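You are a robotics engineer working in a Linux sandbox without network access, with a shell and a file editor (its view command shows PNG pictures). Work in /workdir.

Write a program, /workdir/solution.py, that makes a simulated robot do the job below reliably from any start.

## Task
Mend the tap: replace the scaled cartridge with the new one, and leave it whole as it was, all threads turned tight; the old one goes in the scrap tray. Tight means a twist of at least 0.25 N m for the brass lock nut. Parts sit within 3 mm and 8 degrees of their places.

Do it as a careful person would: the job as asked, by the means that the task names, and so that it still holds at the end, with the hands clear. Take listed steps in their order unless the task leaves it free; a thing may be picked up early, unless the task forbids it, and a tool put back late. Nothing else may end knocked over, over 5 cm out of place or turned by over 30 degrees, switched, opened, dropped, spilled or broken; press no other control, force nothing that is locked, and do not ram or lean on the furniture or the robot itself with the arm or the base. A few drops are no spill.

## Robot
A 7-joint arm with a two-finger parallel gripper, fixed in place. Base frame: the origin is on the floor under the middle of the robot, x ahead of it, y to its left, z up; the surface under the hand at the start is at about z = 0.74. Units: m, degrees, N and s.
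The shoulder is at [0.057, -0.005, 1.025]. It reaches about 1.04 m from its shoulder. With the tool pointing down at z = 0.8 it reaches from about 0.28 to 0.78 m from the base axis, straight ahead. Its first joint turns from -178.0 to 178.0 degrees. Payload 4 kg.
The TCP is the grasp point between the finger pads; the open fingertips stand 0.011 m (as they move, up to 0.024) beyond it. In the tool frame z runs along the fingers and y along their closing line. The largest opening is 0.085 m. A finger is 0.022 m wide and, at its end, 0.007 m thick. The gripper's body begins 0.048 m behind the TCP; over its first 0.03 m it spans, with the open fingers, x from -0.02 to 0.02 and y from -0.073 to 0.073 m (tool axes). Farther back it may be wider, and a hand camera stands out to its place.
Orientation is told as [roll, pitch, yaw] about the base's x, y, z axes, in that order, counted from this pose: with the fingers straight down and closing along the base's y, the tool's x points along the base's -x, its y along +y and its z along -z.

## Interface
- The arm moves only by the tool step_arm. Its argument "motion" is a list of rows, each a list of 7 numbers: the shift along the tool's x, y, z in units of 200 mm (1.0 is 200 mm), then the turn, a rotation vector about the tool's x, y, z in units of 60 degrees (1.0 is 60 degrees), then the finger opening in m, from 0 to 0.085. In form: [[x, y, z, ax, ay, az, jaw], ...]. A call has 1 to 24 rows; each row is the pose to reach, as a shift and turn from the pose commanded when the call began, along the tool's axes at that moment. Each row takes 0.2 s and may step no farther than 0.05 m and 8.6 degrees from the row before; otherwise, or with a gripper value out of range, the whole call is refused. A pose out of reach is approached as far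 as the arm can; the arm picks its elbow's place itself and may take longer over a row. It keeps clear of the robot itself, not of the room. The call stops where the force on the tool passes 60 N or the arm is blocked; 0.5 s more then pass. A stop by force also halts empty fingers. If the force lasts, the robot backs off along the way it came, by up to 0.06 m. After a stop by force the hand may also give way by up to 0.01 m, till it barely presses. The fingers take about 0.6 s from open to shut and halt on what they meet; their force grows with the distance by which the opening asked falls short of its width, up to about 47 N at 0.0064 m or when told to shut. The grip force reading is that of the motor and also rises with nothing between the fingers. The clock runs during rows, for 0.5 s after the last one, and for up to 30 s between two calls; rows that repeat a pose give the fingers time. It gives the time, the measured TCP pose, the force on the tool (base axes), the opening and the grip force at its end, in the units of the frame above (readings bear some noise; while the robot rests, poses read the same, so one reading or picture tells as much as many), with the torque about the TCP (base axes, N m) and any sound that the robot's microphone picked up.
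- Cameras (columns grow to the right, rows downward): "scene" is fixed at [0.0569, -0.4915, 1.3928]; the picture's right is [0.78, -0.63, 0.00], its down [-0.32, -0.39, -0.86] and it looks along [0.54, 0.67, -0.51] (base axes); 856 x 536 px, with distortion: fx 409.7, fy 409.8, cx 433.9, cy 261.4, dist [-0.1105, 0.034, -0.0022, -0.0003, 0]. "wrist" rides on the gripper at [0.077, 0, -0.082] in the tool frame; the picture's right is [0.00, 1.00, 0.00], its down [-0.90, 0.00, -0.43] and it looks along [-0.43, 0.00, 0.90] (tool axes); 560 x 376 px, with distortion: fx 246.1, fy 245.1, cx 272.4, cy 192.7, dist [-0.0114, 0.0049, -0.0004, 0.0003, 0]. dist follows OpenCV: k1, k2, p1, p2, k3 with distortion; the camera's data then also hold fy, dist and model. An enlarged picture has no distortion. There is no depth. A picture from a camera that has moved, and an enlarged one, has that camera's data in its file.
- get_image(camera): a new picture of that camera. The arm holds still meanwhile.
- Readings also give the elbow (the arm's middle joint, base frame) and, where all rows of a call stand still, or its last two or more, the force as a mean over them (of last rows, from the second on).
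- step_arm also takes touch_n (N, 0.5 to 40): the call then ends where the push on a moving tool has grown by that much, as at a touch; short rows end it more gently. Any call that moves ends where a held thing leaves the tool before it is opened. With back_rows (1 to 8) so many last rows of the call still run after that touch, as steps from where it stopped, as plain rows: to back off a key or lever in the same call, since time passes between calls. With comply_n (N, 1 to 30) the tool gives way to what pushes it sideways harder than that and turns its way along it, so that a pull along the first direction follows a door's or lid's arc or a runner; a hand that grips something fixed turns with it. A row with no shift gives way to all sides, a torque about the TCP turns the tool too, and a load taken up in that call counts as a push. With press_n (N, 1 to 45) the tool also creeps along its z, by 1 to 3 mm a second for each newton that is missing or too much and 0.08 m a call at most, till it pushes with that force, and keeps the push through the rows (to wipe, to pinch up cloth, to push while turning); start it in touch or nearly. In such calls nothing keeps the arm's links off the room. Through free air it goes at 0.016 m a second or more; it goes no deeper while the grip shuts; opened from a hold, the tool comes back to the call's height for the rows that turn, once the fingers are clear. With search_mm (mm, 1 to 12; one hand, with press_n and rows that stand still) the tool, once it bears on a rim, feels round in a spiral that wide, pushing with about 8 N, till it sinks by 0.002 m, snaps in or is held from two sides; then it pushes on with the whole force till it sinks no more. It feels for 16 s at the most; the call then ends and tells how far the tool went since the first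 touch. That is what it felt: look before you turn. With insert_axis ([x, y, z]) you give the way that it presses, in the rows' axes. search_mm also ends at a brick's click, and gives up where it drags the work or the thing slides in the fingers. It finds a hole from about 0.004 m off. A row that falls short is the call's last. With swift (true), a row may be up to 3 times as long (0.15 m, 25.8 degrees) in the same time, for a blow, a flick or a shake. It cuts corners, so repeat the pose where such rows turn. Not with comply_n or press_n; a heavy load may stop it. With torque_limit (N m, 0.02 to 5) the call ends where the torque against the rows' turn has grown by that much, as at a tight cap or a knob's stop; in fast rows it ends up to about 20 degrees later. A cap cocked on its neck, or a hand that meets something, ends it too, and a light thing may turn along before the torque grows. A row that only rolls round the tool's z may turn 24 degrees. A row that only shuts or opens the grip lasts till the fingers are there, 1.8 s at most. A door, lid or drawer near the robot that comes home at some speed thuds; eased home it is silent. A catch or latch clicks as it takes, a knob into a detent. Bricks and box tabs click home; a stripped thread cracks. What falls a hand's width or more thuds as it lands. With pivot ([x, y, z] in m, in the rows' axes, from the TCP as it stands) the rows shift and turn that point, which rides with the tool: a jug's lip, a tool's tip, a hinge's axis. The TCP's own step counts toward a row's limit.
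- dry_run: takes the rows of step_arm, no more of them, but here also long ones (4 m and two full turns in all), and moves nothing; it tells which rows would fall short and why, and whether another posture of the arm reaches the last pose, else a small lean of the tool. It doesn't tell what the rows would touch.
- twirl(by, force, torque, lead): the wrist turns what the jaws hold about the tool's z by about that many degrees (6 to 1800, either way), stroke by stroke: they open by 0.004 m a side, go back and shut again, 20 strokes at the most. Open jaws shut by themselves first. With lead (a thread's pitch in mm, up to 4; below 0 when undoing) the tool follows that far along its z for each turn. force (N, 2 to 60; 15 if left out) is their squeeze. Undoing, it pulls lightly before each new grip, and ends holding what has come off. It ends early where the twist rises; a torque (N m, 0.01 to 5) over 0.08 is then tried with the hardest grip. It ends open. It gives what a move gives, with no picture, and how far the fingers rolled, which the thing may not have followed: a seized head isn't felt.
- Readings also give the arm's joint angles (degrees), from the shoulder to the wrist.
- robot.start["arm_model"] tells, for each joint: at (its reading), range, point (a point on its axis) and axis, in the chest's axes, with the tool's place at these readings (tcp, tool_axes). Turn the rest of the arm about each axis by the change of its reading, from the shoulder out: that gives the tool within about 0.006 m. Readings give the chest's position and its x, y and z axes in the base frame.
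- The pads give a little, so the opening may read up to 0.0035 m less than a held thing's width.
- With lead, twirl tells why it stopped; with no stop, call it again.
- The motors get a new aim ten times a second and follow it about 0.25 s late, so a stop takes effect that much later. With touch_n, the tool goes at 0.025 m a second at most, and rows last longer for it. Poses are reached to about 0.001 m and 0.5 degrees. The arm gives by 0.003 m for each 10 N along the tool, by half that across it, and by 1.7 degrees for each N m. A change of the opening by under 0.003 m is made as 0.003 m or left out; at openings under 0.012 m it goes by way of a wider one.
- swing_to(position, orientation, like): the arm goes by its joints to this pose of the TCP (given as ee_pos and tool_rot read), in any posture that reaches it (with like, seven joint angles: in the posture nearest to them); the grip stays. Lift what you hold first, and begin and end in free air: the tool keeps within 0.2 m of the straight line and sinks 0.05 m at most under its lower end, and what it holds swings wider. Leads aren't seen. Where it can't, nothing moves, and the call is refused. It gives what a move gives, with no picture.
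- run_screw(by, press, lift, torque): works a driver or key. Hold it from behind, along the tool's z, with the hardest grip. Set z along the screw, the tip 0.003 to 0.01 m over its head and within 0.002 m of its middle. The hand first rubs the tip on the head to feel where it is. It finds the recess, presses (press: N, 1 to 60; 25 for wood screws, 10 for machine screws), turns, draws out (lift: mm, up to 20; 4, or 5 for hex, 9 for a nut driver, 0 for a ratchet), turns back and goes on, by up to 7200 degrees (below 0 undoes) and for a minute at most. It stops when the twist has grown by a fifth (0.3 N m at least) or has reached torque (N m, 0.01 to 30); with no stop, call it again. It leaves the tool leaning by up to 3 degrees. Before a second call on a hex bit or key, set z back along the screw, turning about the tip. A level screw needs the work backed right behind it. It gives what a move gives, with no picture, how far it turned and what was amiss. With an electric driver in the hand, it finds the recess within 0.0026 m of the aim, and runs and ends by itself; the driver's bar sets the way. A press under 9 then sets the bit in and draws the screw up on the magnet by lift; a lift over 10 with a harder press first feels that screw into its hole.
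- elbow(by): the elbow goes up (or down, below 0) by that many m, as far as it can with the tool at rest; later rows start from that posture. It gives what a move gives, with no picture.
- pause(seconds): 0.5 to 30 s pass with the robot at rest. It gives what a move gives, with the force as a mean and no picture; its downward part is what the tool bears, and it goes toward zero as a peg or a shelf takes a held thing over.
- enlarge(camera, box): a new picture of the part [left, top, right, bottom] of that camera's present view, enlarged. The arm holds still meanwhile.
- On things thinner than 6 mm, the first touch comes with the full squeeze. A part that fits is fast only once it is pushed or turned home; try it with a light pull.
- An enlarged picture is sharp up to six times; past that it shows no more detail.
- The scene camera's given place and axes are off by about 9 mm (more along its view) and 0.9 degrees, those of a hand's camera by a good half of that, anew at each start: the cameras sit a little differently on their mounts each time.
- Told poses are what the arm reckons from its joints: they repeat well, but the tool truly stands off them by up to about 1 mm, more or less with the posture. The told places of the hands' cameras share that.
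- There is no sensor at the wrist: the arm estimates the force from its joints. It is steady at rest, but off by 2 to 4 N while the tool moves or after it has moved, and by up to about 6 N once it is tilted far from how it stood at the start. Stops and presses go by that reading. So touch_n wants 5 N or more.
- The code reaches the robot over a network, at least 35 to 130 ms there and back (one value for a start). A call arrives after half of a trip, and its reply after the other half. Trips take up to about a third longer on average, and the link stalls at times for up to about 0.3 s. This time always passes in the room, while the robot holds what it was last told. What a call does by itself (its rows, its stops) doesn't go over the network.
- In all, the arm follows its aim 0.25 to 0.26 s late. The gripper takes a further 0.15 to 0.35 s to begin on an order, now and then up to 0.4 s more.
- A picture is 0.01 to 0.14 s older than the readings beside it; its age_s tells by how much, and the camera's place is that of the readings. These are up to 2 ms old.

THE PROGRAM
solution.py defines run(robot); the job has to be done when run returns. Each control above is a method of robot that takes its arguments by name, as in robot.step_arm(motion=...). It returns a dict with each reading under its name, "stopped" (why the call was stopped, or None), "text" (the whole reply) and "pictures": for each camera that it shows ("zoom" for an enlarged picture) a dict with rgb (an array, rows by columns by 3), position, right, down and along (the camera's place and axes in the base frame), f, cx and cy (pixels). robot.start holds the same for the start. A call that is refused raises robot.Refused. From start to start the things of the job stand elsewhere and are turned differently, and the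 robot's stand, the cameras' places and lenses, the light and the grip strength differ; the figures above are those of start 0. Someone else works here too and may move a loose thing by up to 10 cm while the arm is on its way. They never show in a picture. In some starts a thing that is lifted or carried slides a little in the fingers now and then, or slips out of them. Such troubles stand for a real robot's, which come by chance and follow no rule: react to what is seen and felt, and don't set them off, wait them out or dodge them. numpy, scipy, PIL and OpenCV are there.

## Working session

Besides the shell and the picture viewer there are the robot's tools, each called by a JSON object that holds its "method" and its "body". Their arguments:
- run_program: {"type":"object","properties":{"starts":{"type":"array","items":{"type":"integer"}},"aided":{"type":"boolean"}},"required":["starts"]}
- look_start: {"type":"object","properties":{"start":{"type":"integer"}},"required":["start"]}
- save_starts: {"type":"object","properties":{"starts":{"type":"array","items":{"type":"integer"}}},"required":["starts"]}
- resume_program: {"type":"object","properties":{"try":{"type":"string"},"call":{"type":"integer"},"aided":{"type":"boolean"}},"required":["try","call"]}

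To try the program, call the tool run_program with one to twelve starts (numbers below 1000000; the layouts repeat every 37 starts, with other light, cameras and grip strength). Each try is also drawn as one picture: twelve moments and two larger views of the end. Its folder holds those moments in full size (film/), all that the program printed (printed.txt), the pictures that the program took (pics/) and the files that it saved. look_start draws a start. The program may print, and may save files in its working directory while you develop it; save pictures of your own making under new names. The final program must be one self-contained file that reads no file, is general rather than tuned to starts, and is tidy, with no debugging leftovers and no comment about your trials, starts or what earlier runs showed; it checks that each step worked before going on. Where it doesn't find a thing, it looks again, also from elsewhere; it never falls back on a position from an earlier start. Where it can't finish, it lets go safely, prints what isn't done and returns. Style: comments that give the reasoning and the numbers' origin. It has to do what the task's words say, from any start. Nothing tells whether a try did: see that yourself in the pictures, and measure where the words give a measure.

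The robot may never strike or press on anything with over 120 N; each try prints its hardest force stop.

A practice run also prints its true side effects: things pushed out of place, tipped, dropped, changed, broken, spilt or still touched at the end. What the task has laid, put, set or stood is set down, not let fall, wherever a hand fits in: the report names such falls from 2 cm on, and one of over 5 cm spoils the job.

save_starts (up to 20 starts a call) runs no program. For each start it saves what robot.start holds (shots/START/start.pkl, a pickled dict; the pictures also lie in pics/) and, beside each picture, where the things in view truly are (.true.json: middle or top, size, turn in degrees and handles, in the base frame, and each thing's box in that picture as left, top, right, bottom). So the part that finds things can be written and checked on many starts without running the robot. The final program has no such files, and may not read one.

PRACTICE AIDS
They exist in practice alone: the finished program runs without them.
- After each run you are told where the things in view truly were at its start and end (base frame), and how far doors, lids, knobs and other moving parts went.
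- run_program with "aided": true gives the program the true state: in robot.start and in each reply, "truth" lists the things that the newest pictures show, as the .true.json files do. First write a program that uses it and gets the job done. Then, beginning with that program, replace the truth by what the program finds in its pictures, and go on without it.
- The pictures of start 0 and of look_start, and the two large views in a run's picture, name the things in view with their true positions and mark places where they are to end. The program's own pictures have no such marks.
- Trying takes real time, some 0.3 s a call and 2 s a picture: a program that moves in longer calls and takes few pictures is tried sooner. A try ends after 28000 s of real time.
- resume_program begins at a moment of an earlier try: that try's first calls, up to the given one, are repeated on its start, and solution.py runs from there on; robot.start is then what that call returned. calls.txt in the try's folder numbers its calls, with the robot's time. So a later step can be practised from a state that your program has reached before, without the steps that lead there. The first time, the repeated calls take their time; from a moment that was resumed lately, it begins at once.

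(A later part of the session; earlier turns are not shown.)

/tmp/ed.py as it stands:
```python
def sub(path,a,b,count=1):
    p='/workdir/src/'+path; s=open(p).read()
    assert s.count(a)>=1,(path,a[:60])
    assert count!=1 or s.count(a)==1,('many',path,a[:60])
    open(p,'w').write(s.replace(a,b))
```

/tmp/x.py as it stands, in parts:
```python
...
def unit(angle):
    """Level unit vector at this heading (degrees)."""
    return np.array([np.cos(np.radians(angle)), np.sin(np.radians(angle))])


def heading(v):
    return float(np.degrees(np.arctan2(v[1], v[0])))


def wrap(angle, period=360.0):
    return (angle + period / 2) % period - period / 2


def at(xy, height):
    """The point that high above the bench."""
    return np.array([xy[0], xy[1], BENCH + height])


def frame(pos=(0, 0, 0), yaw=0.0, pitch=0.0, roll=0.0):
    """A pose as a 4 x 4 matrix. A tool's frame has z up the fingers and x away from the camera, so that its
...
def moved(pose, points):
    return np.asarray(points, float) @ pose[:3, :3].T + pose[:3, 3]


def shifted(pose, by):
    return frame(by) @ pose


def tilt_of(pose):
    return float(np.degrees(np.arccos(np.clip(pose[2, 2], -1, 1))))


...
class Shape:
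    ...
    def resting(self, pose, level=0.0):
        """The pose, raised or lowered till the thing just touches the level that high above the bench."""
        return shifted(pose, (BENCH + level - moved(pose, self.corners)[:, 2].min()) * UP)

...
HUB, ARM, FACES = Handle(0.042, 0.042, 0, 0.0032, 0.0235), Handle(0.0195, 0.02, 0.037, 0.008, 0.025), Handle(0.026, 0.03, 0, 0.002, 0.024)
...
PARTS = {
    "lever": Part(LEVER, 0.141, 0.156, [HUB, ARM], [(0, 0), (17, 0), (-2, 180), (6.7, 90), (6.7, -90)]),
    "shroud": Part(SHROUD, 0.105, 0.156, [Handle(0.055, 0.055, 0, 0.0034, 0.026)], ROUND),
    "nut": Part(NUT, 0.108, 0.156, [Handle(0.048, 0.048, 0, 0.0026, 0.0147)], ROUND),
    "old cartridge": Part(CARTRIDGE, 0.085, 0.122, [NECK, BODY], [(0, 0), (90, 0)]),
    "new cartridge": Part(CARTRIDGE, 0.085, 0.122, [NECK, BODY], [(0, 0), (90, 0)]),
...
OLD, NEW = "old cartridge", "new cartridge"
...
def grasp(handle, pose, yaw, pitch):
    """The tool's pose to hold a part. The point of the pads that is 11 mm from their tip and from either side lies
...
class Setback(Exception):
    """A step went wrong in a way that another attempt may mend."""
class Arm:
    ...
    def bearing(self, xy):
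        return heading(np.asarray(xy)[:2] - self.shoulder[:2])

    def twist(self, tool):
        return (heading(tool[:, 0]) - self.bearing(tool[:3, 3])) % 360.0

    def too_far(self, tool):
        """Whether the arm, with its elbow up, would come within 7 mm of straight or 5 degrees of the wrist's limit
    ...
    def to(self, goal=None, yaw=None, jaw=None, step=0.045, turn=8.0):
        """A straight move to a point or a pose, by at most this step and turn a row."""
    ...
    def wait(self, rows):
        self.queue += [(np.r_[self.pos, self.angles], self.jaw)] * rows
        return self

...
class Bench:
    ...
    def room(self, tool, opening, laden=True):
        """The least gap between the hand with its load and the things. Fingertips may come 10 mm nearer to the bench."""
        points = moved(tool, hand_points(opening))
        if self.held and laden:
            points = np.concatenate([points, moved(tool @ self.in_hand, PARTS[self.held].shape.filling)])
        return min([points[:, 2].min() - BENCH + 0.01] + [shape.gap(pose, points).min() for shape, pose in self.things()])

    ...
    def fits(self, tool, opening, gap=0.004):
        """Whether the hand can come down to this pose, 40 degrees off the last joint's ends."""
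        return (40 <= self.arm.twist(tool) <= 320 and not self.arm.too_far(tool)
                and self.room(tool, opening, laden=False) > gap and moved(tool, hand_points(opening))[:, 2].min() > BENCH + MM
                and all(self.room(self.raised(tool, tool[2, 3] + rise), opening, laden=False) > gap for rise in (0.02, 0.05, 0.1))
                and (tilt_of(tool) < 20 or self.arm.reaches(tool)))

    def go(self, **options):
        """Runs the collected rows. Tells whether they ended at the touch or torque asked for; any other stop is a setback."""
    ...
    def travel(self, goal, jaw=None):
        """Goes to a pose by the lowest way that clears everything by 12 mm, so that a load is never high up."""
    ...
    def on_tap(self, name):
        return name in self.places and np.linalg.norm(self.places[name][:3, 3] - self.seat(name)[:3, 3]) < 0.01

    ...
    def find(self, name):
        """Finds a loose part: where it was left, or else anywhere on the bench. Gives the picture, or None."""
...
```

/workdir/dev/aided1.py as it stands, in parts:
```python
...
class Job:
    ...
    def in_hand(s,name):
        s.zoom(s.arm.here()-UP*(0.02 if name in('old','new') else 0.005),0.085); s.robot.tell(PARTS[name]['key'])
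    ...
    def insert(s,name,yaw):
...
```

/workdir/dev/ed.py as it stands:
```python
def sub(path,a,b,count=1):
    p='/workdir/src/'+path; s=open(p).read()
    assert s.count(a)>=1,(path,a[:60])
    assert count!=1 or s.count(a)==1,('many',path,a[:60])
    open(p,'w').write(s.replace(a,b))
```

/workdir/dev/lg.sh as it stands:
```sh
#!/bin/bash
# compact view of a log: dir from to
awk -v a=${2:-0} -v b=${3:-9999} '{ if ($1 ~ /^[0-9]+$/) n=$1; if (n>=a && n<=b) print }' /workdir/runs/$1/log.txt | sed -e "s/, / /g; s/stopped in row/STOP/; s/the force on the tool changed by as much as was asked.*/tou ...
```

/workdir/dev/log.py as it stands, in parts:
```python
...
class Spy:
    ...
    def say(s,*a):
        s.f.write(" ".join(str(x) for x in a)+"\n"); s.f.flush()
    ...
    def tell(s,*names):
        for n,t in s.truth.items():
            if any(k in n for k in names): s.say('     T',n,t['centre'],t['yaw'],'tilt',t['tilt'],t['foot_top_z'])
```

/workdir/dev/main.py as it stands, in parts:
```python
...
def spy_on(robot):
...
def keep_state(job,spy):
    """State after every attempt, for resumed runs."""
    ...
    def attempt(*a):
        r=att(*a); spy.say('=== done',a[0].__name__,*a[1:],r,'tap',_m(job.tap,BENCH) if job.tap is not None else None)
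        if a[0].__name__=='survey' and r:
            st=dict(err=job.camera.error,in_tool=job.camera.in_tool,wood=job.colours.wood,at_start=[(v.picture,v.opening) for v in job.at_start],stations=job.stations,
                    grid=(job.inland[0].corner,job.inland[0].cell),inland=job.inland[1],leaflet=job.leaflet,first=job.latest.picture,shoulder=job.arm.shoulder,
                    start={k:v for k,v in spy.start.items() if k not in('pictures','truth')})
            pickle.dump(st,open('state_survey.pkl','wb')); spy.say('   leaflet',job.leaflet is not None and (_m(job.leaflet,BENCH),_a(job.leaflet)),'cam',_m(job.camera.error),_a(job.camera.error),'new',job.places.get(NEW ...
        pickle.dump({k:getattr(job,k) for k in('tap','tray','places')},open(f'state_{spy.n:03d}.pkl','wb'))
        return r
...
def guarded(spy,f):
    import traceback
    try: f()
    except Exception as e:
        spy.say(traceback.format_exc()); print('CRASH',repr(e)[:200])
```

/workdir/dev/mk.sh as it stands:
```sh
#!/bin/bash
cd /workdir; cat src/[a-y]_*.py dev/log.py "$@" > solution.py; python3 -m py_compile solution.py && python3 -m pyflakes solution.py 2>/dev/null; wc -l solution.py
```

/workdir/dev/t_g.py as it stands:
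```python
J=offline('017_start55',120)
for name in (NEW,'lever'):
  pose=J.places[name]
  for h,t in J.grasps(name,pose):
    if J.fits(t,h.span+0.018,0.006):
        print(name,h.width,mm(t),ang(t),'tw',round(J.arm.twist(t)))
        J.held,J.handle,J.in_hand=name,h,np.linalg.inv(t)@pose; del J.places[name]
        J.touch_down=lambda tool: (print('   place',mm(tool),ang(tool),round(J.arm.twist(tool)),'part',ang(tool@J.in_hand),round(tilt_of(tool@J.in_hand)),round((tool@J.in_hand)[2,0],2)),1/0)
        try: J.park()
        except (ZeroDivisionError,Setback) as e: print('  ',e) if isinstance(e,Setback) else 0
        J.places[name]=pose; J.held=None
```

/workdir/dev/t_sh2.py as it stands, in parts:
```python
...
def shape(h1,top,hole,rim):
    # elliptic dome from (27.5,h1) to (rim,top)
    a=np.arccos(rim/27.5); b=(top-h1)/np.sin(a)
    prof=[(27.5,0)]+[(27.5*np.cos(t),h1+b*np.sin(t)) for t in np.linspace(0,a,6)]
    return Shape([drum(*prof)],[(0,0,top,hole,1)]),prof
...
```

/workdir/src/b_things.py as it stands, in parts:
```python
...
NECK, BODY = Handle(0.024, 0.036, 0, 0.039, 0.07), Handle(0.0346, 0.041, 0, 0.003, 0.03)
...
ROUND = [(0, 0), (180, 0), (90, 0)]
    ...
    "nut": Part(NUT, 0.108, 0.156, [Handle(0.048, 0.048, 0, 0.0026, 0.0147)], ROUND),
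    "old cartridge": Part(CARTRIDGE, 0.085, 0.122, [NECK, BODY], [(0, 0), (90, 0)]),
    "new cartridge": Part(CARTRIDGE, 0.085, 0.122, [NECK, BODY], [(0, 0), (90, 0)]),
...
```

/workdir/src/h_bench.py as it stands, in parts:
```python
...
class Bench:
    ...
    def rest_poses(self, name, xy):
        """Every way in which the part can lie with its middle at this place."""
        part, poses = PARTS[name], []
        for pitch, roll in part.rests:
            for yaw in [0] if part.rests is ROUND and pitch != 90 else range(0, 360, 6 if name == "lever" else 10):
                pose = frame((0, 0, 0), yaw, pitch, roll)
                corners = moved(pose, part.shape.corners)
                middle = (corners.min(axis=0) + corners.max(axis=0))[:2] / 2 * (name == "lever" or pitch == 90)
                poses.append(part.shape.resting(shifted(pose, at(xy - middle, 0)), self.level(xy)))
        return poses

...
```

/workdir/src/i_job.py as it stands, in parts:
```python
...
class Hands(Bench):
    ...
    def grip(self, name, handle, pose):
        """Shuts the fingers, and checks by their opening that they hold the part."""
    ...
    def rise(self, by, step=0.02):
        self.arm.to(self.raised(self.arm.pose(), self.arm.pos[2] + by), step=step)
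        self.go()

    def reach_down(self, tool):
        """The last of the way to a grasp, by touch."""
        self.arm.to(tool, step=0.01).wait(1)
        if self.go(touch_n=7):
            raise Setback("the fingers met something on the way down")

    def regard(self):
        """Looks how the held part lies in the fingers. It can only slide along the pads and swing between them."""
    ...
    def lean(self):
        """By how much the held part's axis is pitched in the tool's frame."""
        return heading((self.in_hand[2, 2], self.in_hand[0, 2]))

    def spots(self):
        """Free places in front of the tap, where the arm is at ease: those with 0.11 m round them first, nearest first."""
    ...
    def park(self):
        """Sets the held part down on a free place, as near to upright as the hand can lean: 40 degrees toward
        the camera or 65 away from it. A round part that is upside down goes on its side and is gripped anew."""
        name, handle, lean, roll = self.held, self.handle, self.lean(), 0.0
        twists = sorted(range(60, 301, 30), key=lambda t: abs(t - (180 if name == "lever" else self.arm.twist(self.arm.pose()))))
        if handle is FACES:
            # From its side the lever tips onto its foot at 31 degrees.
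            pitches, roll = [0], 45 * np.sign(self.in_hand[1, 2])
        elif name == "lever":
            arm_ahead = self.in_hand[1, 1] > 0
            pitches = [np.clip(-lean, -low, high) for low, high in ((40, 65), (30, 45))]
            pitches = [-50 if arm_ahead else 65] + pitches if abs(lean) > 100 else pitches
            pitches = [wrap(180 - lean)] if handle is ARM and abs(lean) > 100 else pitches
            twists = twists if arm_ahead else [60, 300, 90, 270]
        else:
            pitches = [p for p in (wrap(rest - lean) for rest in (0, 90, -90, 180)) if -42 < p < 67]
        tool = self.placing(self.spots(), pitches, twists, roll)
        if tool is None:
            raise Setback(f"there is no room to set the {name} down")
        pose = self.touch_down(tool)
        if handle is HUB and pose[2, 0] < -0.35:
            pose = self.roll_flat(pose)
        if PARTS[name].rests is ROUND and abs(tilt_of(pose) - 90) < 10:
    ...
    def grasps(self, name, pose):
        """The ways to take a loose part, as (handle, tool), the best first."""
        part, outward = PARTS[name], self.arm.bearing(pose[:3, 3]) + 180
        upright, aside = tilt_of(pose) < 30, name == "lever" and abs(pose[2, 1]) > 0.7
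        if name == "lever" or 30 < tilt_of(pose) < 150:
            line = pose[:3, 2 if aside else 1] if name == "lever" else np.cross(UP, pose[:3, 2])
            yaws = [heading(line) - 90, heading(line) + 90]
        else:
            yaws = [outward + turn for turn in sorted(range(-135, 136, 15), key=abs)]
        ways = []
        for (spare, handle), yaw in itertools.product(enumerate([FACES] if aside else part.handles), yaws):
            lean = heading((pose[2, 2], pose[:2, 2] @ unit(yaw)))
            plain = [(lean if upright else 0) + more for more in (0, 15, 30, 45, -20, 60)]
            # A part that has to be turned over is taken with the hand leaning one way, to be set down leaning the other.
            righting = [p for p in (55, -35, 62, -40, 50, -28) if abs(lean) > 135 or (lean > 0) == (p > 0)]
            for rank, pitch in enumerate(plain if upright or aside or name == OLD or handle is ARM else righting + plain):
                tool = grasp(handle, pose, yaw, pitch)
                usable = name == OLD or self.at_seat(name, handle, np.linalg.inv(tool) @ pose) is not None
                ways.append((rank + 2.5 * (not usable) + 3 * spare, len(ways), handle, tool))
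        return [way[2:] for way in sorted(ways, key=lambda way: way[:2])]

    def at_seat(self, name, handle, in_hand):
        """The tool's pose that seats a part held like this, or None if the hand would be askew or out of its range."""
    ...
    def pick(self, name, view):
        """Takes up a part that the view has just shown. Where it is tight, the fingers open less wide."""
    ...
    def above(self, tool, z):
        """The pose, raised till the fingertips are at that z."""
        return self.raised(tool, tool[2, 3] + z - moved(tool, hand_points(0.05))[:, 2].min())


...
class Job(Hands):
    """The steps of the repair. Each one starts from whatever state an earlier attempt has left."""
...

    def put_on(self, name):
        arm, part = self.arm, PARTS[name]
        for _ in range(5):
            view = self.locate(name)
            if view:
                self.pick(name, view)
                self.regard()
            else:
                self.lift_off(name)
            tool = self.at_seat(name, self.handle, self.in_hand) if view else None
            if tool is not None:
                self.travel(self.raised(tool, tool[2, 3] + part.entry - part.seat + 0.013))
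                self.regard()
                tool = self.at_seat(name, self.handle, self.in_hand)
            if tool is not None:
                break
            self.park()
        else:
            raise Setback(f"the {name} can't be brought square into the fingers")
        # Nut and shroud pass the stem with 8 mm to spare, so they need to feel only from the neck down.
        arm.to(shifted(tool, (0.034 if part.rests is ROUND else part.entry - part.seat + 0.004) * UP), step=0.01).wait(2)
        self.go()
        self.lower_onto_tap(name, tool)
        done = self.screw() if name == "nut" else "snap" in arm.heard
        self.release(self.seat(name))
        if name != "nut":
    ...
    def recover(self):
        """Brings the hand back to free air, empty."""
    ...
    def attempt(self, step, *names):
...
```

```bash
cd /workdir && dev/lg.sh 018_start24 0 100 190
```

```text
1 survey t2.3 n7 [540.4 96.3 399.9] [-0.1 -0.2 -78.8] F [0.43 -1.86 -0.32] Tz 0.01 op 85.1 0 q7 73  
2 unwind t9.7 n0 [540.4 96.0 399.7] [0.2 -0.4 -78.8] F [0 -1.9 -0.1] Tz 0.09 op 85.1 0 q7 90 {'position': [0.540560756505037 0.09621570276523242 1.1400000000000001] 'orientation': [np.float6
   fit WHOLE_TAP 0.36 [751.0 -1.7 0] [0 0 179.4] 2812
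4 survey t13.3 n8 [515.0 182.6 401.4] [-0.5 14.8 -158.3] F [-0.45 -2.15 1.66] Tz 0.09 op 85.1 0 q7 22  
5 unwind t16.3 n0 [515.3 182.3 400.0] [-0.2 15.0 -158.3] F [0.5 -2.1 -0.3] Tz -0.01 op 85.1 0 q7 5 {'position': [0.514864365145922 0.18245375357450574 1.1400000000000001] 'orientation': [np.
7 survey t18.2 n5 [549.9 -1.3 400.9] [0.2 28.2 -179.9] F [0.31 -2.94 1.22] Tz 0.12 op 85.1 0 q7 3  
9 survey t20.0 n5 [513.9 -185.1 401.3] [0.2 15.2 158.0] F [-0.31 -1.94 0.5] Tz 0.1 op 85.1 0 q7 10  
11 hover t22.3 n7 [674.3 -0.3 269.6] [0 0 179.6] F [0.7 -1.39 -0.1] Tz -0.1 op 85.1 0 q7 9  
   fit WHOLE_TAP 0.57 [749.1 1.1 0] [0 0 179.9] 2043
   fit TRAY 0.43 [706.1 264.0 0] [0 0 76.7] 1753
   fit TRAY 0.41 [707.0 263.6 0] [0 0 75.9] 1785
   fit TRAY 0.42 [706.8 264.2 0] [0 0 75.7] 1551
   fit TRAY 0.41 [706.2 263.3 0] [0 0 78.4] 2237
=== done survey True tap [749.1 1.1 0]
   leaflet ([927.0 -165.1 0] [0 0 -177.5]) cam [-3.4 -2.7 0.2] [-0.1 0.3 -0.2] new [ 0.68334741 -0.14701277]
14 grip_on_tap t30.8 n5 [742.5 1.6 210.3] [0.2 38.7 -179.8] F [-0.68 -3.05 0.45] Tz 0.39 op 60.5 0 q7 48  
15 reach_down t33.3 n6 [743.0 0.5 168.3] [0.3 38.7 -179.8] F [-1.6 -2.7 1.2] Tz 0.4 op 60.5 0 q7 56 {'touch_n': 7} 
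16 grip_on_tap t35.2 n2 [743.0 0.3 168.8] [0.3 38.8 -179.8] F [-1.56 -2.66 2.71] Tz 0.38 op 41.9 42 q7 56  
17 strain t37.2 n6 [743.1 0.3 168.8] [0.3 38.3 -179.9] F [4.45 -3.88 -10.52] Tz 0.39 op 41.9 42 q7 55  
18 strain t38.8 n5 [743.8 -0.4 190.5] [0.3 38.8 -179.8] F [-0.32 -2.08 0.82] Tz 0.18 op 41.9 42 q7 52  ['heard: pop']
19 lift_clear t39.8 n2 [743.1 0.5 193.0] [0.3 38.8 -179.8] F [-0.2 -1.8 -0.5] Tz 0.12 op 41.9 42 q7 51  
   note regard [0.6499] [0.3 -0.8 -1.9] [0 -1.3 0]
  T mixer lever [0.713 0 0.921] -90.0 tilt 1 [0.904 0.937]
21 dry every row is in reach
22 touch_down t44.3 n14 [610.8 113.0 63.8] [-0.1 38.9 -167.9] F [0.68 -3.04 1.74] Tz 0.43 op 17.6 3 q7 53  ['STOP 14: the held thing left the tool; the commanded pose is now the measured one
23 touch_down t45.3 n2 [610.8 112.9 63.7] [-0.1 38.7 -167.9] F [-0.07 -3.34 2.23] Tz 0.4 op 0 29 q7 53  
>>> Setback: the lever slipped out of the fingers.
24 rise t46.6 n3 [609.7 113.4 113.8] [-0.1 38.7 -167.9] F [0.6 -1.2 1.8] Tz 0.06 op 0 29 q7 57  
25 find t51.1 n7 [513.5 181.9 400.1] [0 15.2 -158.2] F [0 -1.28 2.22] Tz 0.04 op 85.1 0 q7 9  
27 find t52.9 n5 [548.8 -0.7 399.7] [-0.1 28.2 -180.0] F [0.44 -3.04 1.0] Tz 0.16 op 85.1 0 q7 5  
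29 find t54.7 n5 [512.2 -184.7 400.1] [0 14.9 158.0] F [-1.64 -2.98 0.14] Tz 0.11 op 85.1 0 q7 15  
31 find t57.0 n7 [673.3 -0.1 269.0] [0 0 179.3] F [-0.01 -2.19 -0.01] Tz -0.02 op 85.1 0 q7 14  
   fit TRAY 0.43 [706.4 263.9 0] [0 0 77.0] 1755
   fit TRAY 0.42 [706.5 263.2 0] [0 0 76.1] 1778
   fit TRAY 0.44 [706.6 264.8 0] [0 0 75.6] 1549
   fit TRAY 0.41 [706.9 263.1 0] [0 0 79.5] 2221
33 hover t61.7 n6 [495.3 94.3 139.9] [-0.1 0.1 -168.0] F [0.19 -1.05 -0.21] Tz 0.06 op 85.1 0 q7 24  
   fit LEVER 0.58 [603.3 103.1 6.6] [0 17.0 175.6] 565
=== done take_off lever True tap [749.1 0.5 0]
35 grip_on_tap t65.5 n7 [743.9 -0.2 176.7] [0 38.8 -179.9] F [0.11 -1.85 0.87] Tz 0.17 op 73.3 0 q7 46  
36 reach_down t68.2 n6 [743.9 0.4 130.5] [0 38.8 -179.9] F [-0.6 -2.0 1.5] Tz 0.24 op 73.3 0 q7 53 {'touch_n': 7} 
37 grip_on_tap t70.5 n2 [743.8 0.3 130.6] [0.1 38.8 -179.9] F [-0.75 -2.02 1.56] Tz 0.21 op 54.7 42 q7 52  
38 strain t72.4 n6 [743.9 0.3 130.6] [0.1 38.4 -179.9] F [4.4 -2.72 -14.06] Tz 0.23 op 54.7 42 q7 52  
39 strain t74.0 n5 [743.9 0 152.4] [0.1 38.8 -179.9] F [-0.76 -2.66 0.63] Tz 0.14 op 54.7 42 q7 50  ['heard: pop']
40 lift_clear t75.6 n5 [743.2 0 190.2] [0.1 38.8 -180.0] F [-0.3 -3.8 -0.2] Tz 0.22 op 54.7 42 q7 44  
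   note regard [0.5648] [-0.7 -0.4 -14.8] [0 4.5 0]
  T dome shroud [0.749 0 0.907] -90.0 tilt 5 [0.889 0.926]
42 dry every row is in reach
43 touch_down t80.9 n16 [551.3 -104.0 75.5] [0 34.5 168.0] F [0.25 -2.45 1.31] Tz 0.29 op 54.7 42 q7 54  
44 touch_down t83.5 n8 [551.3 -104.3 39.9] [0.1 34.6 168.0] F [-1.0 -2.9 2.0] Tz 0.32 op 54.7 42 q7 50 {'touch_n': 6} ['STOP 7: touch
45 park t84.9 n2 [551.3 -104.4 39.9] [0.1 34.5 168.0] F [-0.76 -2.82 1.6] Tz 0.33 op 73.6 0 q7 50  
46 rise t86.1 n3 [551.3 -103.9 90.4] [0.1 34.6 168.0] F [-0.2 -3.2 0.2] Tz 0.19 op 73.6 0 q7 53  
=== done take_off shroud True tap [749.1 0.4 0]
47 test t90.9 n6 [749.3 0.4 184.0] [0 -0.2 -179.8] F [0.68 -1.29 0.77] Tz 0.11 op 66.4 0 q7 8  
48 reach_down t93.9 n7 [749.3 0.6 130.5] [0 -0.2 -179.8] F [-0.2 -1.7 -0.1] Tz 0.14 op 66.4 0 q7 10 {'touch_n': 7} 
49 test t96.0 n2 [749.2 0.4 130.5] [0.1 -0.2 -179.8] F [-0.19 -1.46 -0.09] Tz 0.21 op 48.0 43 q7 10  
50 test t97.6 n5 [749.2 0.4 130.5] [0.1 -0.3 -179.9] F [1.59 -1.03 -12.84] Tz 0.12 op 48.0 43 q7 10  
[8.3 65.1 35.0 32.7 -31.3 87.6 10.0] [0.44 0.049 1.199]
51 test t99.3 n5 [749.3 0.4 130.6] [0.1 -0.7 -179.8] F [6.75 -0.68 -13.41] Tz 0.16 op 48.0 42 q7 10  
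[8.0 65.5 34.9 31.6 -31.3 88.4 9.7] [0.442 0.0471 1.1959]
52 test t100.9 n5 [749.4 0.4 130.6] [0.1 -0.9 -179.8] F [10.02 -0.76 -14.54] Tz 0.07 op 48.0 42 q7 10  
[7.7 65.8 34.8 30.8 -31.2 89.1 9.5] [0.443 0.0451 1.1941]
53 test t102.3 n4 [749.1 0.4 130.6] [0 -0.2 -179.8] F [-0.2 -1.1 -0.3] Tz 0.14 op 48.0 43 q7 10  
54 test t105.4 n0 [749.2 0.2 130.8] [-0.3 0 -179.9] F [-0.7 -0.4 0.1] Tz 0.2 op 48.0 43 q7 19 {'by': -0.1} 
[15.7 78.4 100.5 34.2 -92.3 105.5 19.4] [0.4619 0.0991 1.103]
55 test t107.0 n5 [749.2 0.3 130.8] [-0.3 -0.1 -179.9] F [1.2 -1.34 -11.14] Tz 0.14 op 48.0 43 q7 19  
[15.6 78.3 100.2 34.0 -92.0 105.5 19.3] [0.4618 0.0989 1.104]
56 test t108.7 n5 [749.3 0.3 130.9] [-0.2 -0.5 -179.8] F [6.33 -0.63 -12.21] Tz 0.06 op 48.0 43 q7 19  
[15.2 78.2 99.9 32.9 -91.9 105.7 18.7] [0.462 0.096 1.1039]
57 test t110.3 n5 [749.4 0.3 130.9] [-0.2 -0.9 -179.8] F [10.75 -0.51 -13.39] Tz 0.06 op 48.0 42 q7 18  
[14.7 78.1 99.6 31.8 -91.7 105.9 18.1] [0.4631 0.093 1.1052]
58 test t111.8 n4 [749.2 0.3 130.9] [-0.2 -0.2 -179.8] F [0.1 -0.6 0] Tz 0.14 op 48.0 42 q7 19  
59 test t114.0 n0 [749.1 0.3 131.0] [-0.1 0 -179.9] F [0.4 -1.4 0.2] Tz 0.06 op 48.0 43 q7 14 {'by': -0.1} ['out of reach approached as far as the arm can: row 1']
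[12.3 86.3 133.6 33.8 -126.7 116.0 14.4] [0.4741 0.073 1.0482]
60 test t115.6 n5 [749.2 0.3 131.0] [-0.2 -0.1 -179.9] F [0.17 -1.6 -10.75] Tz 0.12 op 48.0 43 q7 15  
[12.8 85.4 129.9 33.7 -122.7 115.1 15.3] [0.473 0.078 1.0532]
61 test t117.2 n5 [749.3 0.3 131.0] [-0.2 -0.5 -179.9] F [6.12 -0.46 -12.16] Tz 0.1 op 48.0 43 q7 16  
[13.2 84.0 124.3 32.7 -116.8 113.5 15.9] [0.4708 0.0809 1.0631]
62 test t118.9 n5 [749.3 0.1 131.3] [-0.1 -0.9 -179.9] F [11.45 0.35 -13.61] Tz 0.07 op 48.0 43 q7 16  
[13.5 82.6 118.8 31.6 -111.2 111.9 16.2] [0.47 0.083 1.0731]
63 test t121.1 n4 [749.0 0.1 131.3] [-0.2 -0.2 -179.8] F [0.6 -0.9 2.3] Tz 0.15 op 48.0 43 q7 18  
64 test t123.4 n2 [748.8 0.1 130.4] [-0.2 -0.1 -179.9] F [-0.38 -1.41 0] Tz 0.02 op 66.4 0 q7 18  
65 rise t124.8 n3 [749.2 0.2 180.8] [-0.2 -0.2 -179.9] F [-0.5 -2.0 0] Tz -0.03 op 66.4 0 q7 14  
66 test t128.3 n0 [749.2 0.5 181.1] [-0.2 -0.1 -179.8] F [-0.7 -2.7 -1.0] Tz 0.05 op 66.4 0 q7 8 {'by': 0.3} ['out of reach approached as far as the arm can: row 1']
67 test t130.9 n5 [743.5 0.3 186.4] [0.2 38.0 179.9] F [-0.3 -2.61 0.59] Tz 0.31 op 66.4 0 q7 51  
68 reach_down t133.9 n7 [743.5 -0.2 132.3] [0.2 37.9 179.9] F [-0.4 -2.9 1.4] Tz 0.44 op 66.4 0 q7 65 {'touch_n': 7} 
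69 test t135.8 n2 [743.3 0.1 132.5] [0.1 37.9 179.9] F [-0.47 -2.77 1.36] Tz 0.56 op 48.0 42 q7 65  
70 test t137.4 n5 [743.4 0.1 132.6] [0.1 37.5 179.9] F [-0.03 -3.31 -14.53] Tz 0.46 op 48.0 43 q7 63  
[17.6 42.9 28.2 95.7 -72.8 17.7 63.1] [0.337 0.081 1.3309]
71 test t139.1 n5 [743.5 0.1 132.7] [0.1 37.0 179.9] F [3.27 -3.42 -21.99] Tz 0.42 op 48.0 42 q7 61  
[18.4 43.2 29.6 95.2 -71.0 19.0 60.8] [0.338 0.0861 1.329]
72 test t140.7 n5 [743.7 0.1 132.8] [0.2 36.5 179.9] F [7.3 -2.76 -23.09] Tz 0.41 op 48.0 42 q7 59  
[19.1 43.5 30.9 94.6 -69.5 20.2 58.9] [0.338 0.089 1.328]
73 test t142.1 n4 [743.3 0.1 132.8] [0.2 37.6 180.0] F [-4.6 -1.8 1.3] Tz 0.45 op 48.0 42 q7 63  
74 test t144.4 n0 [743.4 0 132.8] [0.2 37.7 -180.0] F [-4.9 -4.0 1.3] Tz 0.45 op 48.0 42 q7 68 {'by': -0.1} 
[37.9 60.0 70.7 96.6 -97.4 49.1 67.7] [0.3559 0.218 1.23]
75 test t146.0 n5 [743.4 0 132.9] [0.2 37.5 180.0] F [-2.45 -4.06 -10.9] Tz 0.47 op 48.0 42 q7 67  
[37.9 60.0 70.8 96.5 -97.1 49.1 67.4] [0.3559 0.218 1.23]
76 test t147.7 n5 [743.6 0 133.0] [0.2 37.0 -180.0] F [0.41 -4.54 -22.0] Tz 0.5 op 48.0 43 q7 66  
[37.7 59.9 70.8 95.9 -95.8 49.3 66.3] [0.3559 0.2169 1.2311]
77 test t149.3 n5 [743.8 0.6 133.0] [0.4 36.5 -179.9] F [3.73 -4.11 -23.64] Tz 0.41 op 48.0 42 q7 65  
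[37.7 60.0 71.0 95.4 -94.8 49.6 65.4] [0.356 0.2169 1.2301]
78 test t150.7 n4 [743.5 0.6 132.9] [0.3 37.6 -179.9] F [-6.7 -3.1 -0.5] Tz 0.46 op 48.0 43 q7 67  
79 test t152.3 n0 [743.5 0.5 132.9] [0.3 37.7 -179.9] F [-8.2 -3.6 0.8] Tz 0.39 op 48.0 43 q7 63 {'by': -0.1} 
[41.1 73.0 88.7 96.6 -106.1 66.5 62.7] [0.3722 0.257 1.1409]
80 test t153.9 n5 [743.5 0.5 133.0] [0.3 37.5 -179.9] F [-5.18 -4.51 -9.98] Tz 0.41 op 48.0 42 q7 62  
[41.1 73.4 89.3 96.6 -106.2 67.1 62.4] [0.373 0.258 1.1388]
81 test t155.5 n5 [743.7 0.5 133.1] [0.3 36.9 -179.9] F [-1.74 -5.19 -20.56] Tz 0.4 op 48.0 42 q7 62  
[40.9 73.2 89.2 96.0 -105.3 67.2 61.8] [0.373 0.256 1.1402]
82 test t157.2 n5 [743.8 0.6 133.3] [0.4 36.4 -179.9] F [1.74 -4.72 -24.03] Tz 0.38 op 48.0 42 q7 61  
[40.8 73.2 89.4 95.4 -104.5 67.5 61.2] [0.374 0.2561 1.1409]
83 test t158.6 n4 [743.5 0.5 133.2] [0.3 37.7 -179.9] F [-7.2 -3.8 0.6] Tz 0.5 op 48.0 43 q7 62  
84 test t160.4 n2 [743.5 0.6 133.5] [0.3 37.7 -179.9] F [-2.7 -3.27 -0.92] Tz 0.33 op 65.9 0 q7 63  
85 rise t161.7 n3 [742.7 0.6 182.9] [-0.1 38.2 179.8] F [-0.7 -2.0 0.2] Tz 0.13 op 65.9 0 q7 60  
86 test t165.7 n0 [743.3 0.1 182.1] [-0.1 38.2 179.8] F [-1.0 -2.2 0.6] Tz 0.28 op 65.9 0 q7 27 {'by': 0.3} ['out of reach approached as far as the arm can: row 1']
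```

```bash
cd /workdir && cat > /tmp/e.py <<'EOF'
import sys; sys.path.insert(0,'/workdir/dev')
from ed import sub
f='src/i_job.py'
sub(f,'''            arm_ahead = self.in_hand[1, 1] > 0
            pitches = [np.clip(-lean, -low, high) for low, high in ((40, 65), (30, 45))]
            pitches = [-50 if arm_ahead else 65] + pitches if abs(lean) > 100 else pitches
            pitches = [wrap(180 - lean)] if handle is ARM and abs(lean) > 100 else pitches
            twists = twists if arm_ahead else [60, 300, 90, 270]
''','''            # It turns over by way of its tip, which grips the bench only if the lever stands on it within 10 degrees.
            # If the hand can't lean that far, it is set down as it lay, where a better grasp has room.
            sense = np.sign(self.in_hand[1, 1])
            droop = (sense * lean + 90) % 360 - 90
            pitches = [np.clip(-sense * droop, -low, high) for low, high in ((50, 70), (40, 60), (30, 45))]
            pitches = [p for p in pitches if droop + sense * p < (100 if handle is HUB else 40)]
            # With its arm toward the camera, it is left so that the hand can take it the other way round.
            pitches, twists = pitches or [wrap(180 - lean)], [60, 300, 90, 270] if pitches and sense < 0 else twists
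''')
sub(f,'''            righting = [p for p in (55, -35, 62, -40, 50, -28) if abs(lean) > 135 or (lean > 0) == (p > 0)]
''','''            sense = pose[:2, 1] @ unit(yaw + 90) if name == "lever" else lean * (abs(lean) < 135)
            righting = [p for p in (55, -35, 62, -40, 48, -25) if p * sense >= 0]
''')
sub(f,'''    def put_on(self, name):
        arm, part = self.arm, PARTS[name]
        for _ in range(5):
''','''    def bring(self, name):
        """Brings a part over the tap, square in the fingers, and gives the tool's pose that will seat it."""
        part = PARTS[name]
        for _ in range(5):
''')
sub(f,'''            if tool is not None:
                break
            self.park()
        else:
            raise Setback(f"the {name} can't be brought square into the fingers")
''','''            if tool is not None:
                return tool
            self.park()
        raise Setback(f"the {name} can't be brought square into the fingers")

    def put_on(self, name):
        arm, part, tool = self.arm, PARTS[name], self.bring(name)
''')
EOF
python3 /tmp/e.py
cat > dev/e_flip.py <<'EOF'
def run(robot):
    spy=spy_on(robot); job=Job(spy); keep_state(job,spy); guarded(spy,lambda: test(job,spy))
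def tumble(job,spy,name,rng):
    """Leaves the part in some odd pose on the open bench."""
    arm=job.arm; view=job.find(name)
    if not view: raise Setback('monkey: lost')
    pose=job.places[name]; h=PARTS[name].handles[0]; out=arm.bearing(pose[:3,3])+180
    yaws=[heading(pose[:,0])] if name=='lever' else [out+t for t in (0,30,-30,60,-60)]
    ways=[grasp(h,pose,y,p) for p in (-35,-25,-10,0) for y in yaws]
    ways=[t for t in ways if job.fits(t,h.span+0.018,0.006)] if tilt_of(pose)<30 else []
    if not ways: job.pick(name,view)
    else:
        tool=ways[0]; job.travel(job.above(tool,moved(pose,PARTS[name].shape.corners)[:,2].max()+0.012),h.span+0.018); job.reach_down(tool); job.grip(name,h,pose); job.rise(0.03)
    xy=job.spots()[rng.integers(10)]; shape=PARTS[name].shape
    for k in range(40):
        p=frame((0,0,0),arm.bearing(xy)+180+rng.uniform(-70,70),rng.uniform(68,80)-k*.5,rng.uniform(-12,12))@job.in_hand
        p=shape.resting(shifted(p,at(xy,0)),rng.uniform(0.02,0.05)); tool=p@np.linalg.inv(job.in_hand)
        if job.room(tool,0.085)>0.015 and not arm.too_far(tool): break
    job.travel(tool); job.held=None; arm.to(jaw=0.085).wait(3); job.go(); job.rise(0.08)
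def square(job,spy,name):
    for _ in range(5):
        view=job.find(name); spy.tell({OLD:'scaled'}.get(name,name))
        if not view: raise Setback('not found')
        job.pick(name,view); job.regard()
        ok=job.at_seat(name,job.handle,job.in_hand) is not None
        spy.say('   square?',ok,'lean',round(job.lean()),job.handle.width)
        job.park()
        if ok: return
    raise Setback('never square')
def test(job,spy):
    rng=np.random.default_rng(int(abs(spy.start['ee_pos'][0])*1e5))
    job.attempt(job.survey); job.attempt(job.take_off,'lever')
    names=PLAN
    for name in names:
        if name in('shroud','nut') and job.on_tap(name): job.attempt(job.take_off,name)
        spy.say('##### tumble',name)
        try: tumble(job,spy,name,rng)
        except Setback as s: print('monkey',s); job.recover()
        n=spy.n; ok=False
        for k in range(3):
            try: square(job,spy,name); ok=True; break
            except Setback as s:
                print('Setback',s)
                try: job.recover()
                except Setback as s: print('Setback in recover',s)
        print('RESULT',name,ok,spy.n-n,'calls'); pickle.dump({k:getattr(job,k) for k in('tap','tray','places')},open(f'state_{spy.n:03d}.pkl','wb'))
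        if job.held: return
PLAN=['lever',NEW,'shroud','nut']
EOF
dev/mk.sh dev/main.py dev/e_flip.py; dev/x.sh dev/t_g.py
```

```text
1583 solution.py
new cartridge 0.024 [482.  -98.6  32.6] [ 0.   0.  71.1] tw 84
   place [ 424.9 -136.    32.6] [ 0.   0.  36.7] 57 part [-36.7  90.    0. ] 90 -1.0
new cartridge 0.024 [482.  -98.6  32.6] [   0.     0.  -108.9] tw 264
   place [ 393.5 -164.1   32.6] [ 0.   0.  36.7] 63 part [143.3  90.    0. ] 90 -1.0
new cartridge 0.024 [483.1 -95.4  32.2] [   0.    15.  -108.9] tw 264
   place [ 390.8 -166.1   32.2] [ 0.  15.  36.7] 63 part [143.3  90.    0. ] 90 -1.0
new cartridge 0.024 [481.6 -99.6  31. ] [   0.    30.  -108.9] tw 264
   place [ 394.3 -163.5   31. ] [ 0.  30.  36.7] 63 part [143.3  90.    0. ] 90 -1.0
new cartridge 0.024 [ 480.7 -102.4   29.1] [  -0.    45.  -108.9] tw 265
   place [ 396.7 -161.7   29.1] [ 0.  45.  36.7] 62 part [143.3  90.    0. ] 90 -1.0
new cartridge 0.0346 [ 470.3 -132.7   31.4] [ 0.   0.  71.1] tw 89
   place [ 396.1 -157.6   31.4] [ 0.   0.  36.7] 62 part [-36.7  90.    0. ] 90 -1.0
new cartridge 0.0346 [ 470.3 -132.7   31.4] [   0.     0.  -108.9] tw 269
   place [ 422.4 -142.5   31.4] [ 0.   0.  36.7] 58 part [143.3  90.    0. ] 90 -1.0
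new cartridge 0.024 [482.6 -96.9  31.8] [  0.  -20.   71.1] tw 84
   place [ 426.4 -134.9   31.8] [  0.  -20.   36.7] 57 part [-36.7  90.    0. ] 90 -1.0
new cartridge 0.0346 [ 472.  -127.7   31.1] [-0.  15.  71.1] tw 88
   place [ 400.3 -154.4   31.1] [ 0.  15.  36.7] 61 part [-36.7  90.    0. ] 90 -1.0
new cartridge 0.0346 [ 470.2 -132.9   31.1] [   0.    15.  -108.9] tw 269
   place [ 422.6 -142.4   31.1] [ 0.  15.  36.7] 58 part [143.3  90.    0. ] 90 -1.0
new cartridge 0.0346 [ 468.9 -136.9   30. ] [   0.    30.  -108.9] tw 270
   place [ 425.9 -139.9   30. ] [ 0.  30.  36.7] 58 part [143.3  90.    0. ] 90 -1.0
new cartridge 0.0346 [ 468.  -139.5   28.3] [  -0.    45.  -108.9] tw 270
   place [ 407.9 -122.5   28.3] [-0.  45.  96.7] 116 part [83.3 90.   0. ] 90 -1.0
new cartridge 0.0346 [ 469.7 -134.4   30.8] [  0.  -20.   71.1] tw 89
   place [ 394.6 -158.6   30.8] [  0.  -20.   36.7] 62 part [-36.7  90.    0. ] 90 -1.0
new cartridge 0.0346 [ 467.6 -140.6   26. ] [   0.    60.  -108.9] tw 270
   place [ 407.8 -121.3   26. ] [ 0.  60.  96.7] 116 part [83.3 90.   0. ] 90 -1.0
lever 0.0195 [ 705.6 -246.7   28.5] [  0.   15.  116.3] tw 137
   place [ 407.7 -246.8   30.7] [  0.   13.  144.7] 180 part [180.    0.  -35.3] 180 -0.0
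lever 0.042 [ 688.6 -212.2   27. ] [ -0.  -28.  -63.7] tw 315
   place [ 382.9 -272.    99.9] [ 0.  65.  24.7] 65 part [  -0.    89.  -155.3] 89 -1.0
lever 0.0195 [ 704.3 -244.    29. ] [  0.   30.  116.3] tw 137
   place [ 405.2 -245.    31.3] [  0.   28.  144.7] 180 part [180.   -0.  -35.3] 180 0.0
lever 0.042 [ 690.7 -216.4   24.8] [  0.    0.  116.3] tw 135
   place [ 321.4 -196.7   90. ] [  0.  -50.  144.7] 182 part [180.   48.  -35.3] 132 -0.74
lever 0.042 [ 690.7 -216.4   24.8] [  0.    0.  -63.7] tw 315
   place [ 344.2 -289.8   98. ] [ 0.  65.  24.7] 70 part [180.   63.   24.7] 117 -0.89
lever 0.042 [ 689.5 -214.1   26.3] [  0.   15.  116.3] tw 135
   place [ 341.9 -211.1  101. ] [  0.  -50.  144.7] 182 part [180.   63.  -35.3] 117 -0.89
lever 0.0195 [ 705.2 -245.8   28.9] [ -0.  -20.  -63.7] tw 317
   place [ 406.2 -248.4   31.1] [  0.  -18.   24.7] 60 part [180.    0.   24.7] 180 -0.0
lever 0.042 [ 688.5 -211.9   27. ] [  0.   30.  116.3] tw 135
   place [ 363.9 -226.7  104.8] [  0.  -50.  144.7] 181 part [-180.    78.   -35.3] 102 -0.98
lever 0.042 [ 689.2 -213.3   26.7] [ -0.  -20.  -63.7] tw 315
   place [ 377.1 -274.7  102. ] [ 0.  65.  24.7] 66 part [-180.    83.    24.7] 97 -0.99
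Traceback (most recent call last):
  File "/tmp/e.py", line 4, in <module>
    sub(f,'''            arm_ahead = self.in_hand[1, 1] > 0
    ~~~^^^^^^^^^^^^^^^^^^^^^^^^^^^^^^^^^^^^^^^^^^^^^^^^^^^^
                pitches = [np.clip(-lean, -low, high) for low, high in ((40, 65), (30, 45))]
                ^^^^^^^^^^^^^^^^^^^^^^^^^^^^^^^^^^^^^^^^^^^^^^^^^^^^^^^^^^^^^^^^^^^^^^^^^^^^
    ...<10 lines>...
                pitches, twists = pitches or [wrap(180 - lean)], [60, 300, 90, 270] if pitches and sense < 0 else twists
                ^^^^^^^^^^^^^^^^^^^^^^^^^^^^^^^^^^^^^^^^^^^^^^^^^^^^^^^^^^^^^^^^^^^^^^^^^^^^^^^^^^^^^^^^^^^^^^^^^^^^^^^^
    ''')
    ^^^^
  File "/workdir/dev/ed.py", line 2, in sub
    p='/workdir/src/'+path; s=open(p).read()
                              ~~~~^^^
FileNotFoundError: [Errno 2] No such file or directory: '/workdir/src/src/i_job.py'
/tmp/x.py:1064: UserWarning: Gimbal lock detected. Setting third angle to zero since it is not possible to uniquely determine all angles.
  pose = self.touch_down(tool)
```

```bash
cd /workdir && sed -i "s#f='src/i_job.py'#f='i_job.py'#" /tmp/e.py && cat >> /tmp/e.py <<'EOF'
sub('b_things.py','[NECK, BODY], [(0, 0), (90, 0)])','[NECK, BODY], [(0, 0), (-90, 0)])',2)
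sub('h_bench.py','part.rests is ROUND and pitch != 90 else','part.rests is ROUND and pitch % 180 == 0 else')
sub('h_bench.py','(name == "lever" or pitch == 90)','(name == "lever" or pitch % 180 != 0)')
sub(f,'''        twists = sorted(range(60, 301, 30), key=lambda t: abs(t - (180 if name == "lever" else self.arm.twist(self.arm.pose()))))
''','''        usual = 180 if name == "lever" or abs(lean) > 10 else self.arm.twist(self.arm.pose())
        twists = sorted(range(60, 301, 30), key=lambda twist: abs(twist - usual))
''')
EOF
cat dev/ed.py; python3 /tmp/e.py && dev/mk.sh dev/main.py dev/e_flip.py && dev/x.sh dev/t_g.py 2>&1 | tail -18
```

```text
def sub(path,a,b,count=1):
    p='/workdir/src/'+path; s=open(p).read()
    assert s.count(a)>=1,(path,a[:60])
    assert count!=1 or s.count(a)==1,('many',path,a[:60])
    open(p,'w').write(s.replace(a,b))
1591 solution.py
lever 0.042 [ 688.8 -212.6   27. ] [  0.  -25.  -63.7] tw 315
   place [ 385.9 -270.6   98.5] [ 0.  70.  24.7] 64 part [  -0.    87.  -155.3] 87 -1.0
lever 0.042 [ 690.7 -216.4   24.8] [  0.    0.  116.3] tw 135
   place [ 380.  -227.2   28.2] [  0.   -2.  144.7] 180 part [180.    0.  -35.3] 180 -0.0
lever 0.042 [ 690.7 -216.4   24.8] [  0.    0.  -63.7] tw 315
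   place [ 442.5 -269.2   28.2] [  0.    2.  144.7] 180 part [180.    0.  144.7] 180 -0.0
lever 0.042 [ 689.5 -214.1   26.3] [  0.   15.  116.3] tw 135
   place [ 377.9 -225.8   29.8] [  0.   13.  144.7] 180 part [180.    0.  -35.3] 180 -0.0
lever 0.0195 [ 705.6 -246.7   28.5] [  0.   15.  116.3] tw 137
   place [ 407.7 -246.8   30.7] [  0.   13.  144.7] 180 part [180.    0.  -35.3] 180 -0.0
lever 0.042 [ 688.5 -211.9   27. ] [  0.   30.  116.3] tw 135
   place [ 375.9 -224.4   30.6] [  0.   28.  144.7] 180 part [180.   -0.  -35.3] 180 0.0
lever 0.0195 [ 704.3 -244.    29. ] [  0.   30.  116.3] tw 137
   place [ 405.2 -245.    31.3] [  0.   28.  144.7] 180 part [180.   -0.  -35.3] 180 0.0
lever 0.042 [ 689.2 -213.3   26.7] [ -0.  -20.  -63.7] tw 315
   place [ 385.1 -271.   100. ] [ 0.  70.  24.7] 65 part [-180.    88.    24.7] 92 -1.0
lever 0.0195 [ 705.2 -245.8   28.9] [ -0.  -20.  -63.7] tw 317
   place [ 415.6 -250.2   31.1] [  0.  -18.  144.7] 180 part [180.    0.  144.7] 180 -0.0
```

{"method": "run_program", "body": {"starts": [0,6,57,58,48,69], "aided": true}}

```text
start 0: the program ran to its end; ended at 717 s after 476 calls; force stops 1, the hardest at 157 N; side effects: none; picture: runs/019_start0/film.png
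truly, at the start (base frame, m): new cartridge middle [0.712, -0.084, 0.775], turned 90.0 degrees; chrome dome shroud middle [0.65, 0.05, 0.861], turned -90.0 degrees; chrome mixer lever middle [0.613, 0.05, 0.897], turned -90.0 degrees; scrap tray top [0.655, 0.228, 0.744], turned -104.0 degrees
truly, at the end (base frame, m): new cartridge middle [0.48, 0.178, 0.775], turned 123.0 degrees; brass lock nut middle [0.571, -0.208, 0.748], turned 83.0 degrees; chrome dome shroud middle [0.257, 0.003, 0.725], turned 144.0 degrees; chrome mixer lever middle [0.488, -0.071, 0.756], turned -100.0 degrees; scrap tray top [0.655, 0.228, 0.744], turned -104.0 degrees; mixer tap leaflet middle [0.903, -0.266, 0.873], turned -94.0 degrees
[53] Setback the lever slipped out of the fingers
[75] RESULT lever True 41 calls
[119] RESULT new cartridge True 35 calls
[158] Setback the shroud is no longer where it was
[174] Setback the shroud is no longer where it was
[190] Setback the shroud is no longer where it was
[191] RESULT shroud False 46 calls
[210] Setback: the nut slipped out of the fingers.
[232] Setback: stopped in row 2: the force on the tool passed its limit at 157 N (the readings are from after the stop); the commanded pose is now the measured one.
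[233] Setback: the nut slipped out of the fingers.
[252] monkey the fingers didn't find the nut
[333] Setback never square
[404] Setback never square
[475] Setback never square
[476] RESULT nut False 223 calls

start 6: the program ran to its end; ended at 550 s after 354 calls; force stops 0; side effects: none; picture: runs/019_start6/film.png
truly, at the start (base frame, m): new cartridge middle [0.7, -0.126, 0.775], turned 129.0 degrees; chrome dome shroud middle [0.6, 0.0, 0.861], turned -90.0 degrees; chrome mixer lever middle [0.563, 0.0, 0.897], turned -90.0 degrees; scrap tray top [0.609, 0.198, 0.744], turned -53.0 degrees; scrap tray middle [0.609, 0.198, 0.755], turned -53.0 degrees
truly, at the end (base frame, m): new cartridge middle [0.446, -0.125, 0.775], turned 122.0 degrees; brass lock nut middle [0.577, -0.199, 0.748], turned 157.0 degrees; chrome dome shroud middle [0.208, -0.382, 0.725], turned -36.0 degrees; chrome mixer lever middle [0.447, 0.124, 0.756], turned -73.0 degrees; scaled cartridge middle [0.599, 0.0, 0.86], turned -90.0 degrees; scrap tray top [0.609, 0.198, 0.744], turned -53.0 degrees; mixer tap leaflet middle [0.852, -0.29, 0.873], turned -86.0 degrees; scrap tray middle [0.609, 0.198, 0.755], turned -53.0 degrees
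[54] RESULT lever True 20 calls
[61] monkey the new cartridge slipped out of the fingers
[82] RESULT new cartridge True 20 calls
[124] Setback not found
[137] Setback not found
[148] Setback not found
[149] RESULT shroud False 38 calls
[270] Setback never square
[341] Setback never square
[354] RESULT nut True 164 calls

start 57: the program ran to its end; ended at 360 s after 228 calls; force stops 0; side effects: none; picture: runs/019_start57/film.png
truly, at the start (base frame, m): chrome dome shroud middle [0.65, 0.1, 0.861], turned -90.0 degrees; chrome mixer lever middle [0.613, 0.1, 0.897], turned -90.0 degrees; scrap tray top [0.752, 0.268, 0.744], turned -63.0 degrees; scrap tray middle [0.752, 0.268, 0.755], turned -63.0 degrees
truly, at the end (base frame, m): new cartridge middle [0.49, -0.019, 0.775], turned -49.0 degrees; brass lock nut middle [0.604, -0.11, 0.748], turned -53.0 degrees; mixer tap leaflet middle [0.987, -0.009, 0.873], turned -92.0 degrees; scrap tray middle [0.752, 0.268, 0.755], turned -63.0 degrees
[53] RESULT lever True 20 calls
[63] Setback out of reach
[99] RESULT new cartridge True 37 calls
[139] Setback not found
[152] Setback not found
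[165] Setback not found
[166] RESULT shroud False 39 calls
[205] monkey the nut slipped out of the fingers
[228] RESULT nut True 22 calls

start 58: the program ran to its end; ended at 326 s after 200 calls; force stops 0; side effects: none; picture: runs/019_start58/film.png
truly, at the start (base frame, m): new cartridge middle [0.092, -0.341, 0.775], turned -170.0 degrees; chrome dome shroud middle [0.05, -0.55, 0.861], turned -180.0 degrees; chrome mixer lever middle [0.05, -0.513, 0.897], turned -180.0 degrees; scrap tray top [0.316, -0.521, 0.744], turned 175.0 degrees
truly, at the end (base frame, m): new cartridge middle [0.179, -0.388, 0.775], turned -158.0 degrees; brass lock nut middle [0.307, -0.352, 0.748], turned -90.0 degrees; chrome dome shroud middle [-0.064, -0.359, 0.756], turned 162.0 degrees; scrap tray middle [0.316, -0.521, 0.755], turned 175.0 degrees
[50] Setback the lever didn't come to rest where it should
[69] RESULT lever True 38 calls
[83] monkey out of reach
[102] RESULT new cartridge True 12 calls
[125] monkey out of reach
[144] RESULT shroud True 12 calls
[181] monkey out of reach
[200] RESULT nut True 12 calls

start 48: the program ran to its end; ended at 473 s after 275 calls; force stops 0; side effects: none; picture: runs/019_start48/film.png
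truly, at the start (base frame, m): new cartridge middle [0.761, 0.027, 0.775], turned 131.0 degrees; chrome dome shroud middle [0.7, 0.15, 0.861], turned -90.0 degrees; chrome mixer lever middle [0.663, 0.15, 0.897], turned -90.0 degrees; scrap tray top [0.623, 0.39, 0.744], turned -121.0 degrees
truly, at the end (base frame, m): new cartridge middle [0.483, 0.227, 0.775], turned 120.0 degrees; brass lock nut middle [0.634, -0.079, 0.748], turned -2.0 degrees; chrome mixer lever middle [0.538, 0.033, 0.756], turned -88.0 degrees; mixer tap leaflet middle [0.978, -0.011, 0.873], turned -80.0 degrees
[32] monkey the lever slipped out of the fingers
[54] RESULT lever True 21 calls
[62] monkey the new cartridge slipped out of the fingers
[83] RESULT new cartridge True 20 calls
[125] Setback not found
[140] Setback not found
[155] Setback not found
[156] RESULT shroud False 46 calls
[217] Setback the nut slipped out of the fingers
[275] RESULT nut True 83 calls

start 69: the program ran to its end; ended at 330 s after 203 calls; force stops 0; side effects: none; picture: runs/019_start69/film.png
truly, at the start (base frame, m): new cartridge middle [0.511, -0.127, 0.775], turned 180.0 degrees; chrome dome shroud middle [0.7, 0.0, 0.861], turned -90.0 degrees; chrome mixer lever middle [0.663, 0.0, 0.897], turned -90.0 degrees; scrap tray top [0.624, 0.177, 0.744], turned -78.0 degrees
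truly, at the end (base frame, m): new cartridge middle [0.55, -0.132, 0.775], turned 159.0 degrees; brass lock nut middle [0.577, -0.263, 0.748], turned 178.0 degrees; chrome dome shroud middle [0.47, 0.133, 0.756], turned 168.0 degrees; chrome mixer lever middle [0.465, -0.001, 0.756], turned -89.0 degrees; scaled cartridge middle [0.698, 0.0, 0.86], turned -90.0 degrees; scrap tray top [0.624, 0.177, 0.744], turned -78.0 degrees; mixer tap leaflet middle [0.978, -0.314, 0.873], turned -98.0 degrees; scrap tray middle [0.624, 0.177, 0.755], turned -78.0 degrees
[32] monkey out of reach
[50] RESULT lever True 12 calls
[102] RESULT new cartridge True 34 calls
[128] monkey out of reach
[147] RESULT shroud True 12 calls
[184] monkey out of reach
[203] RESULT nut True 12 calls
```

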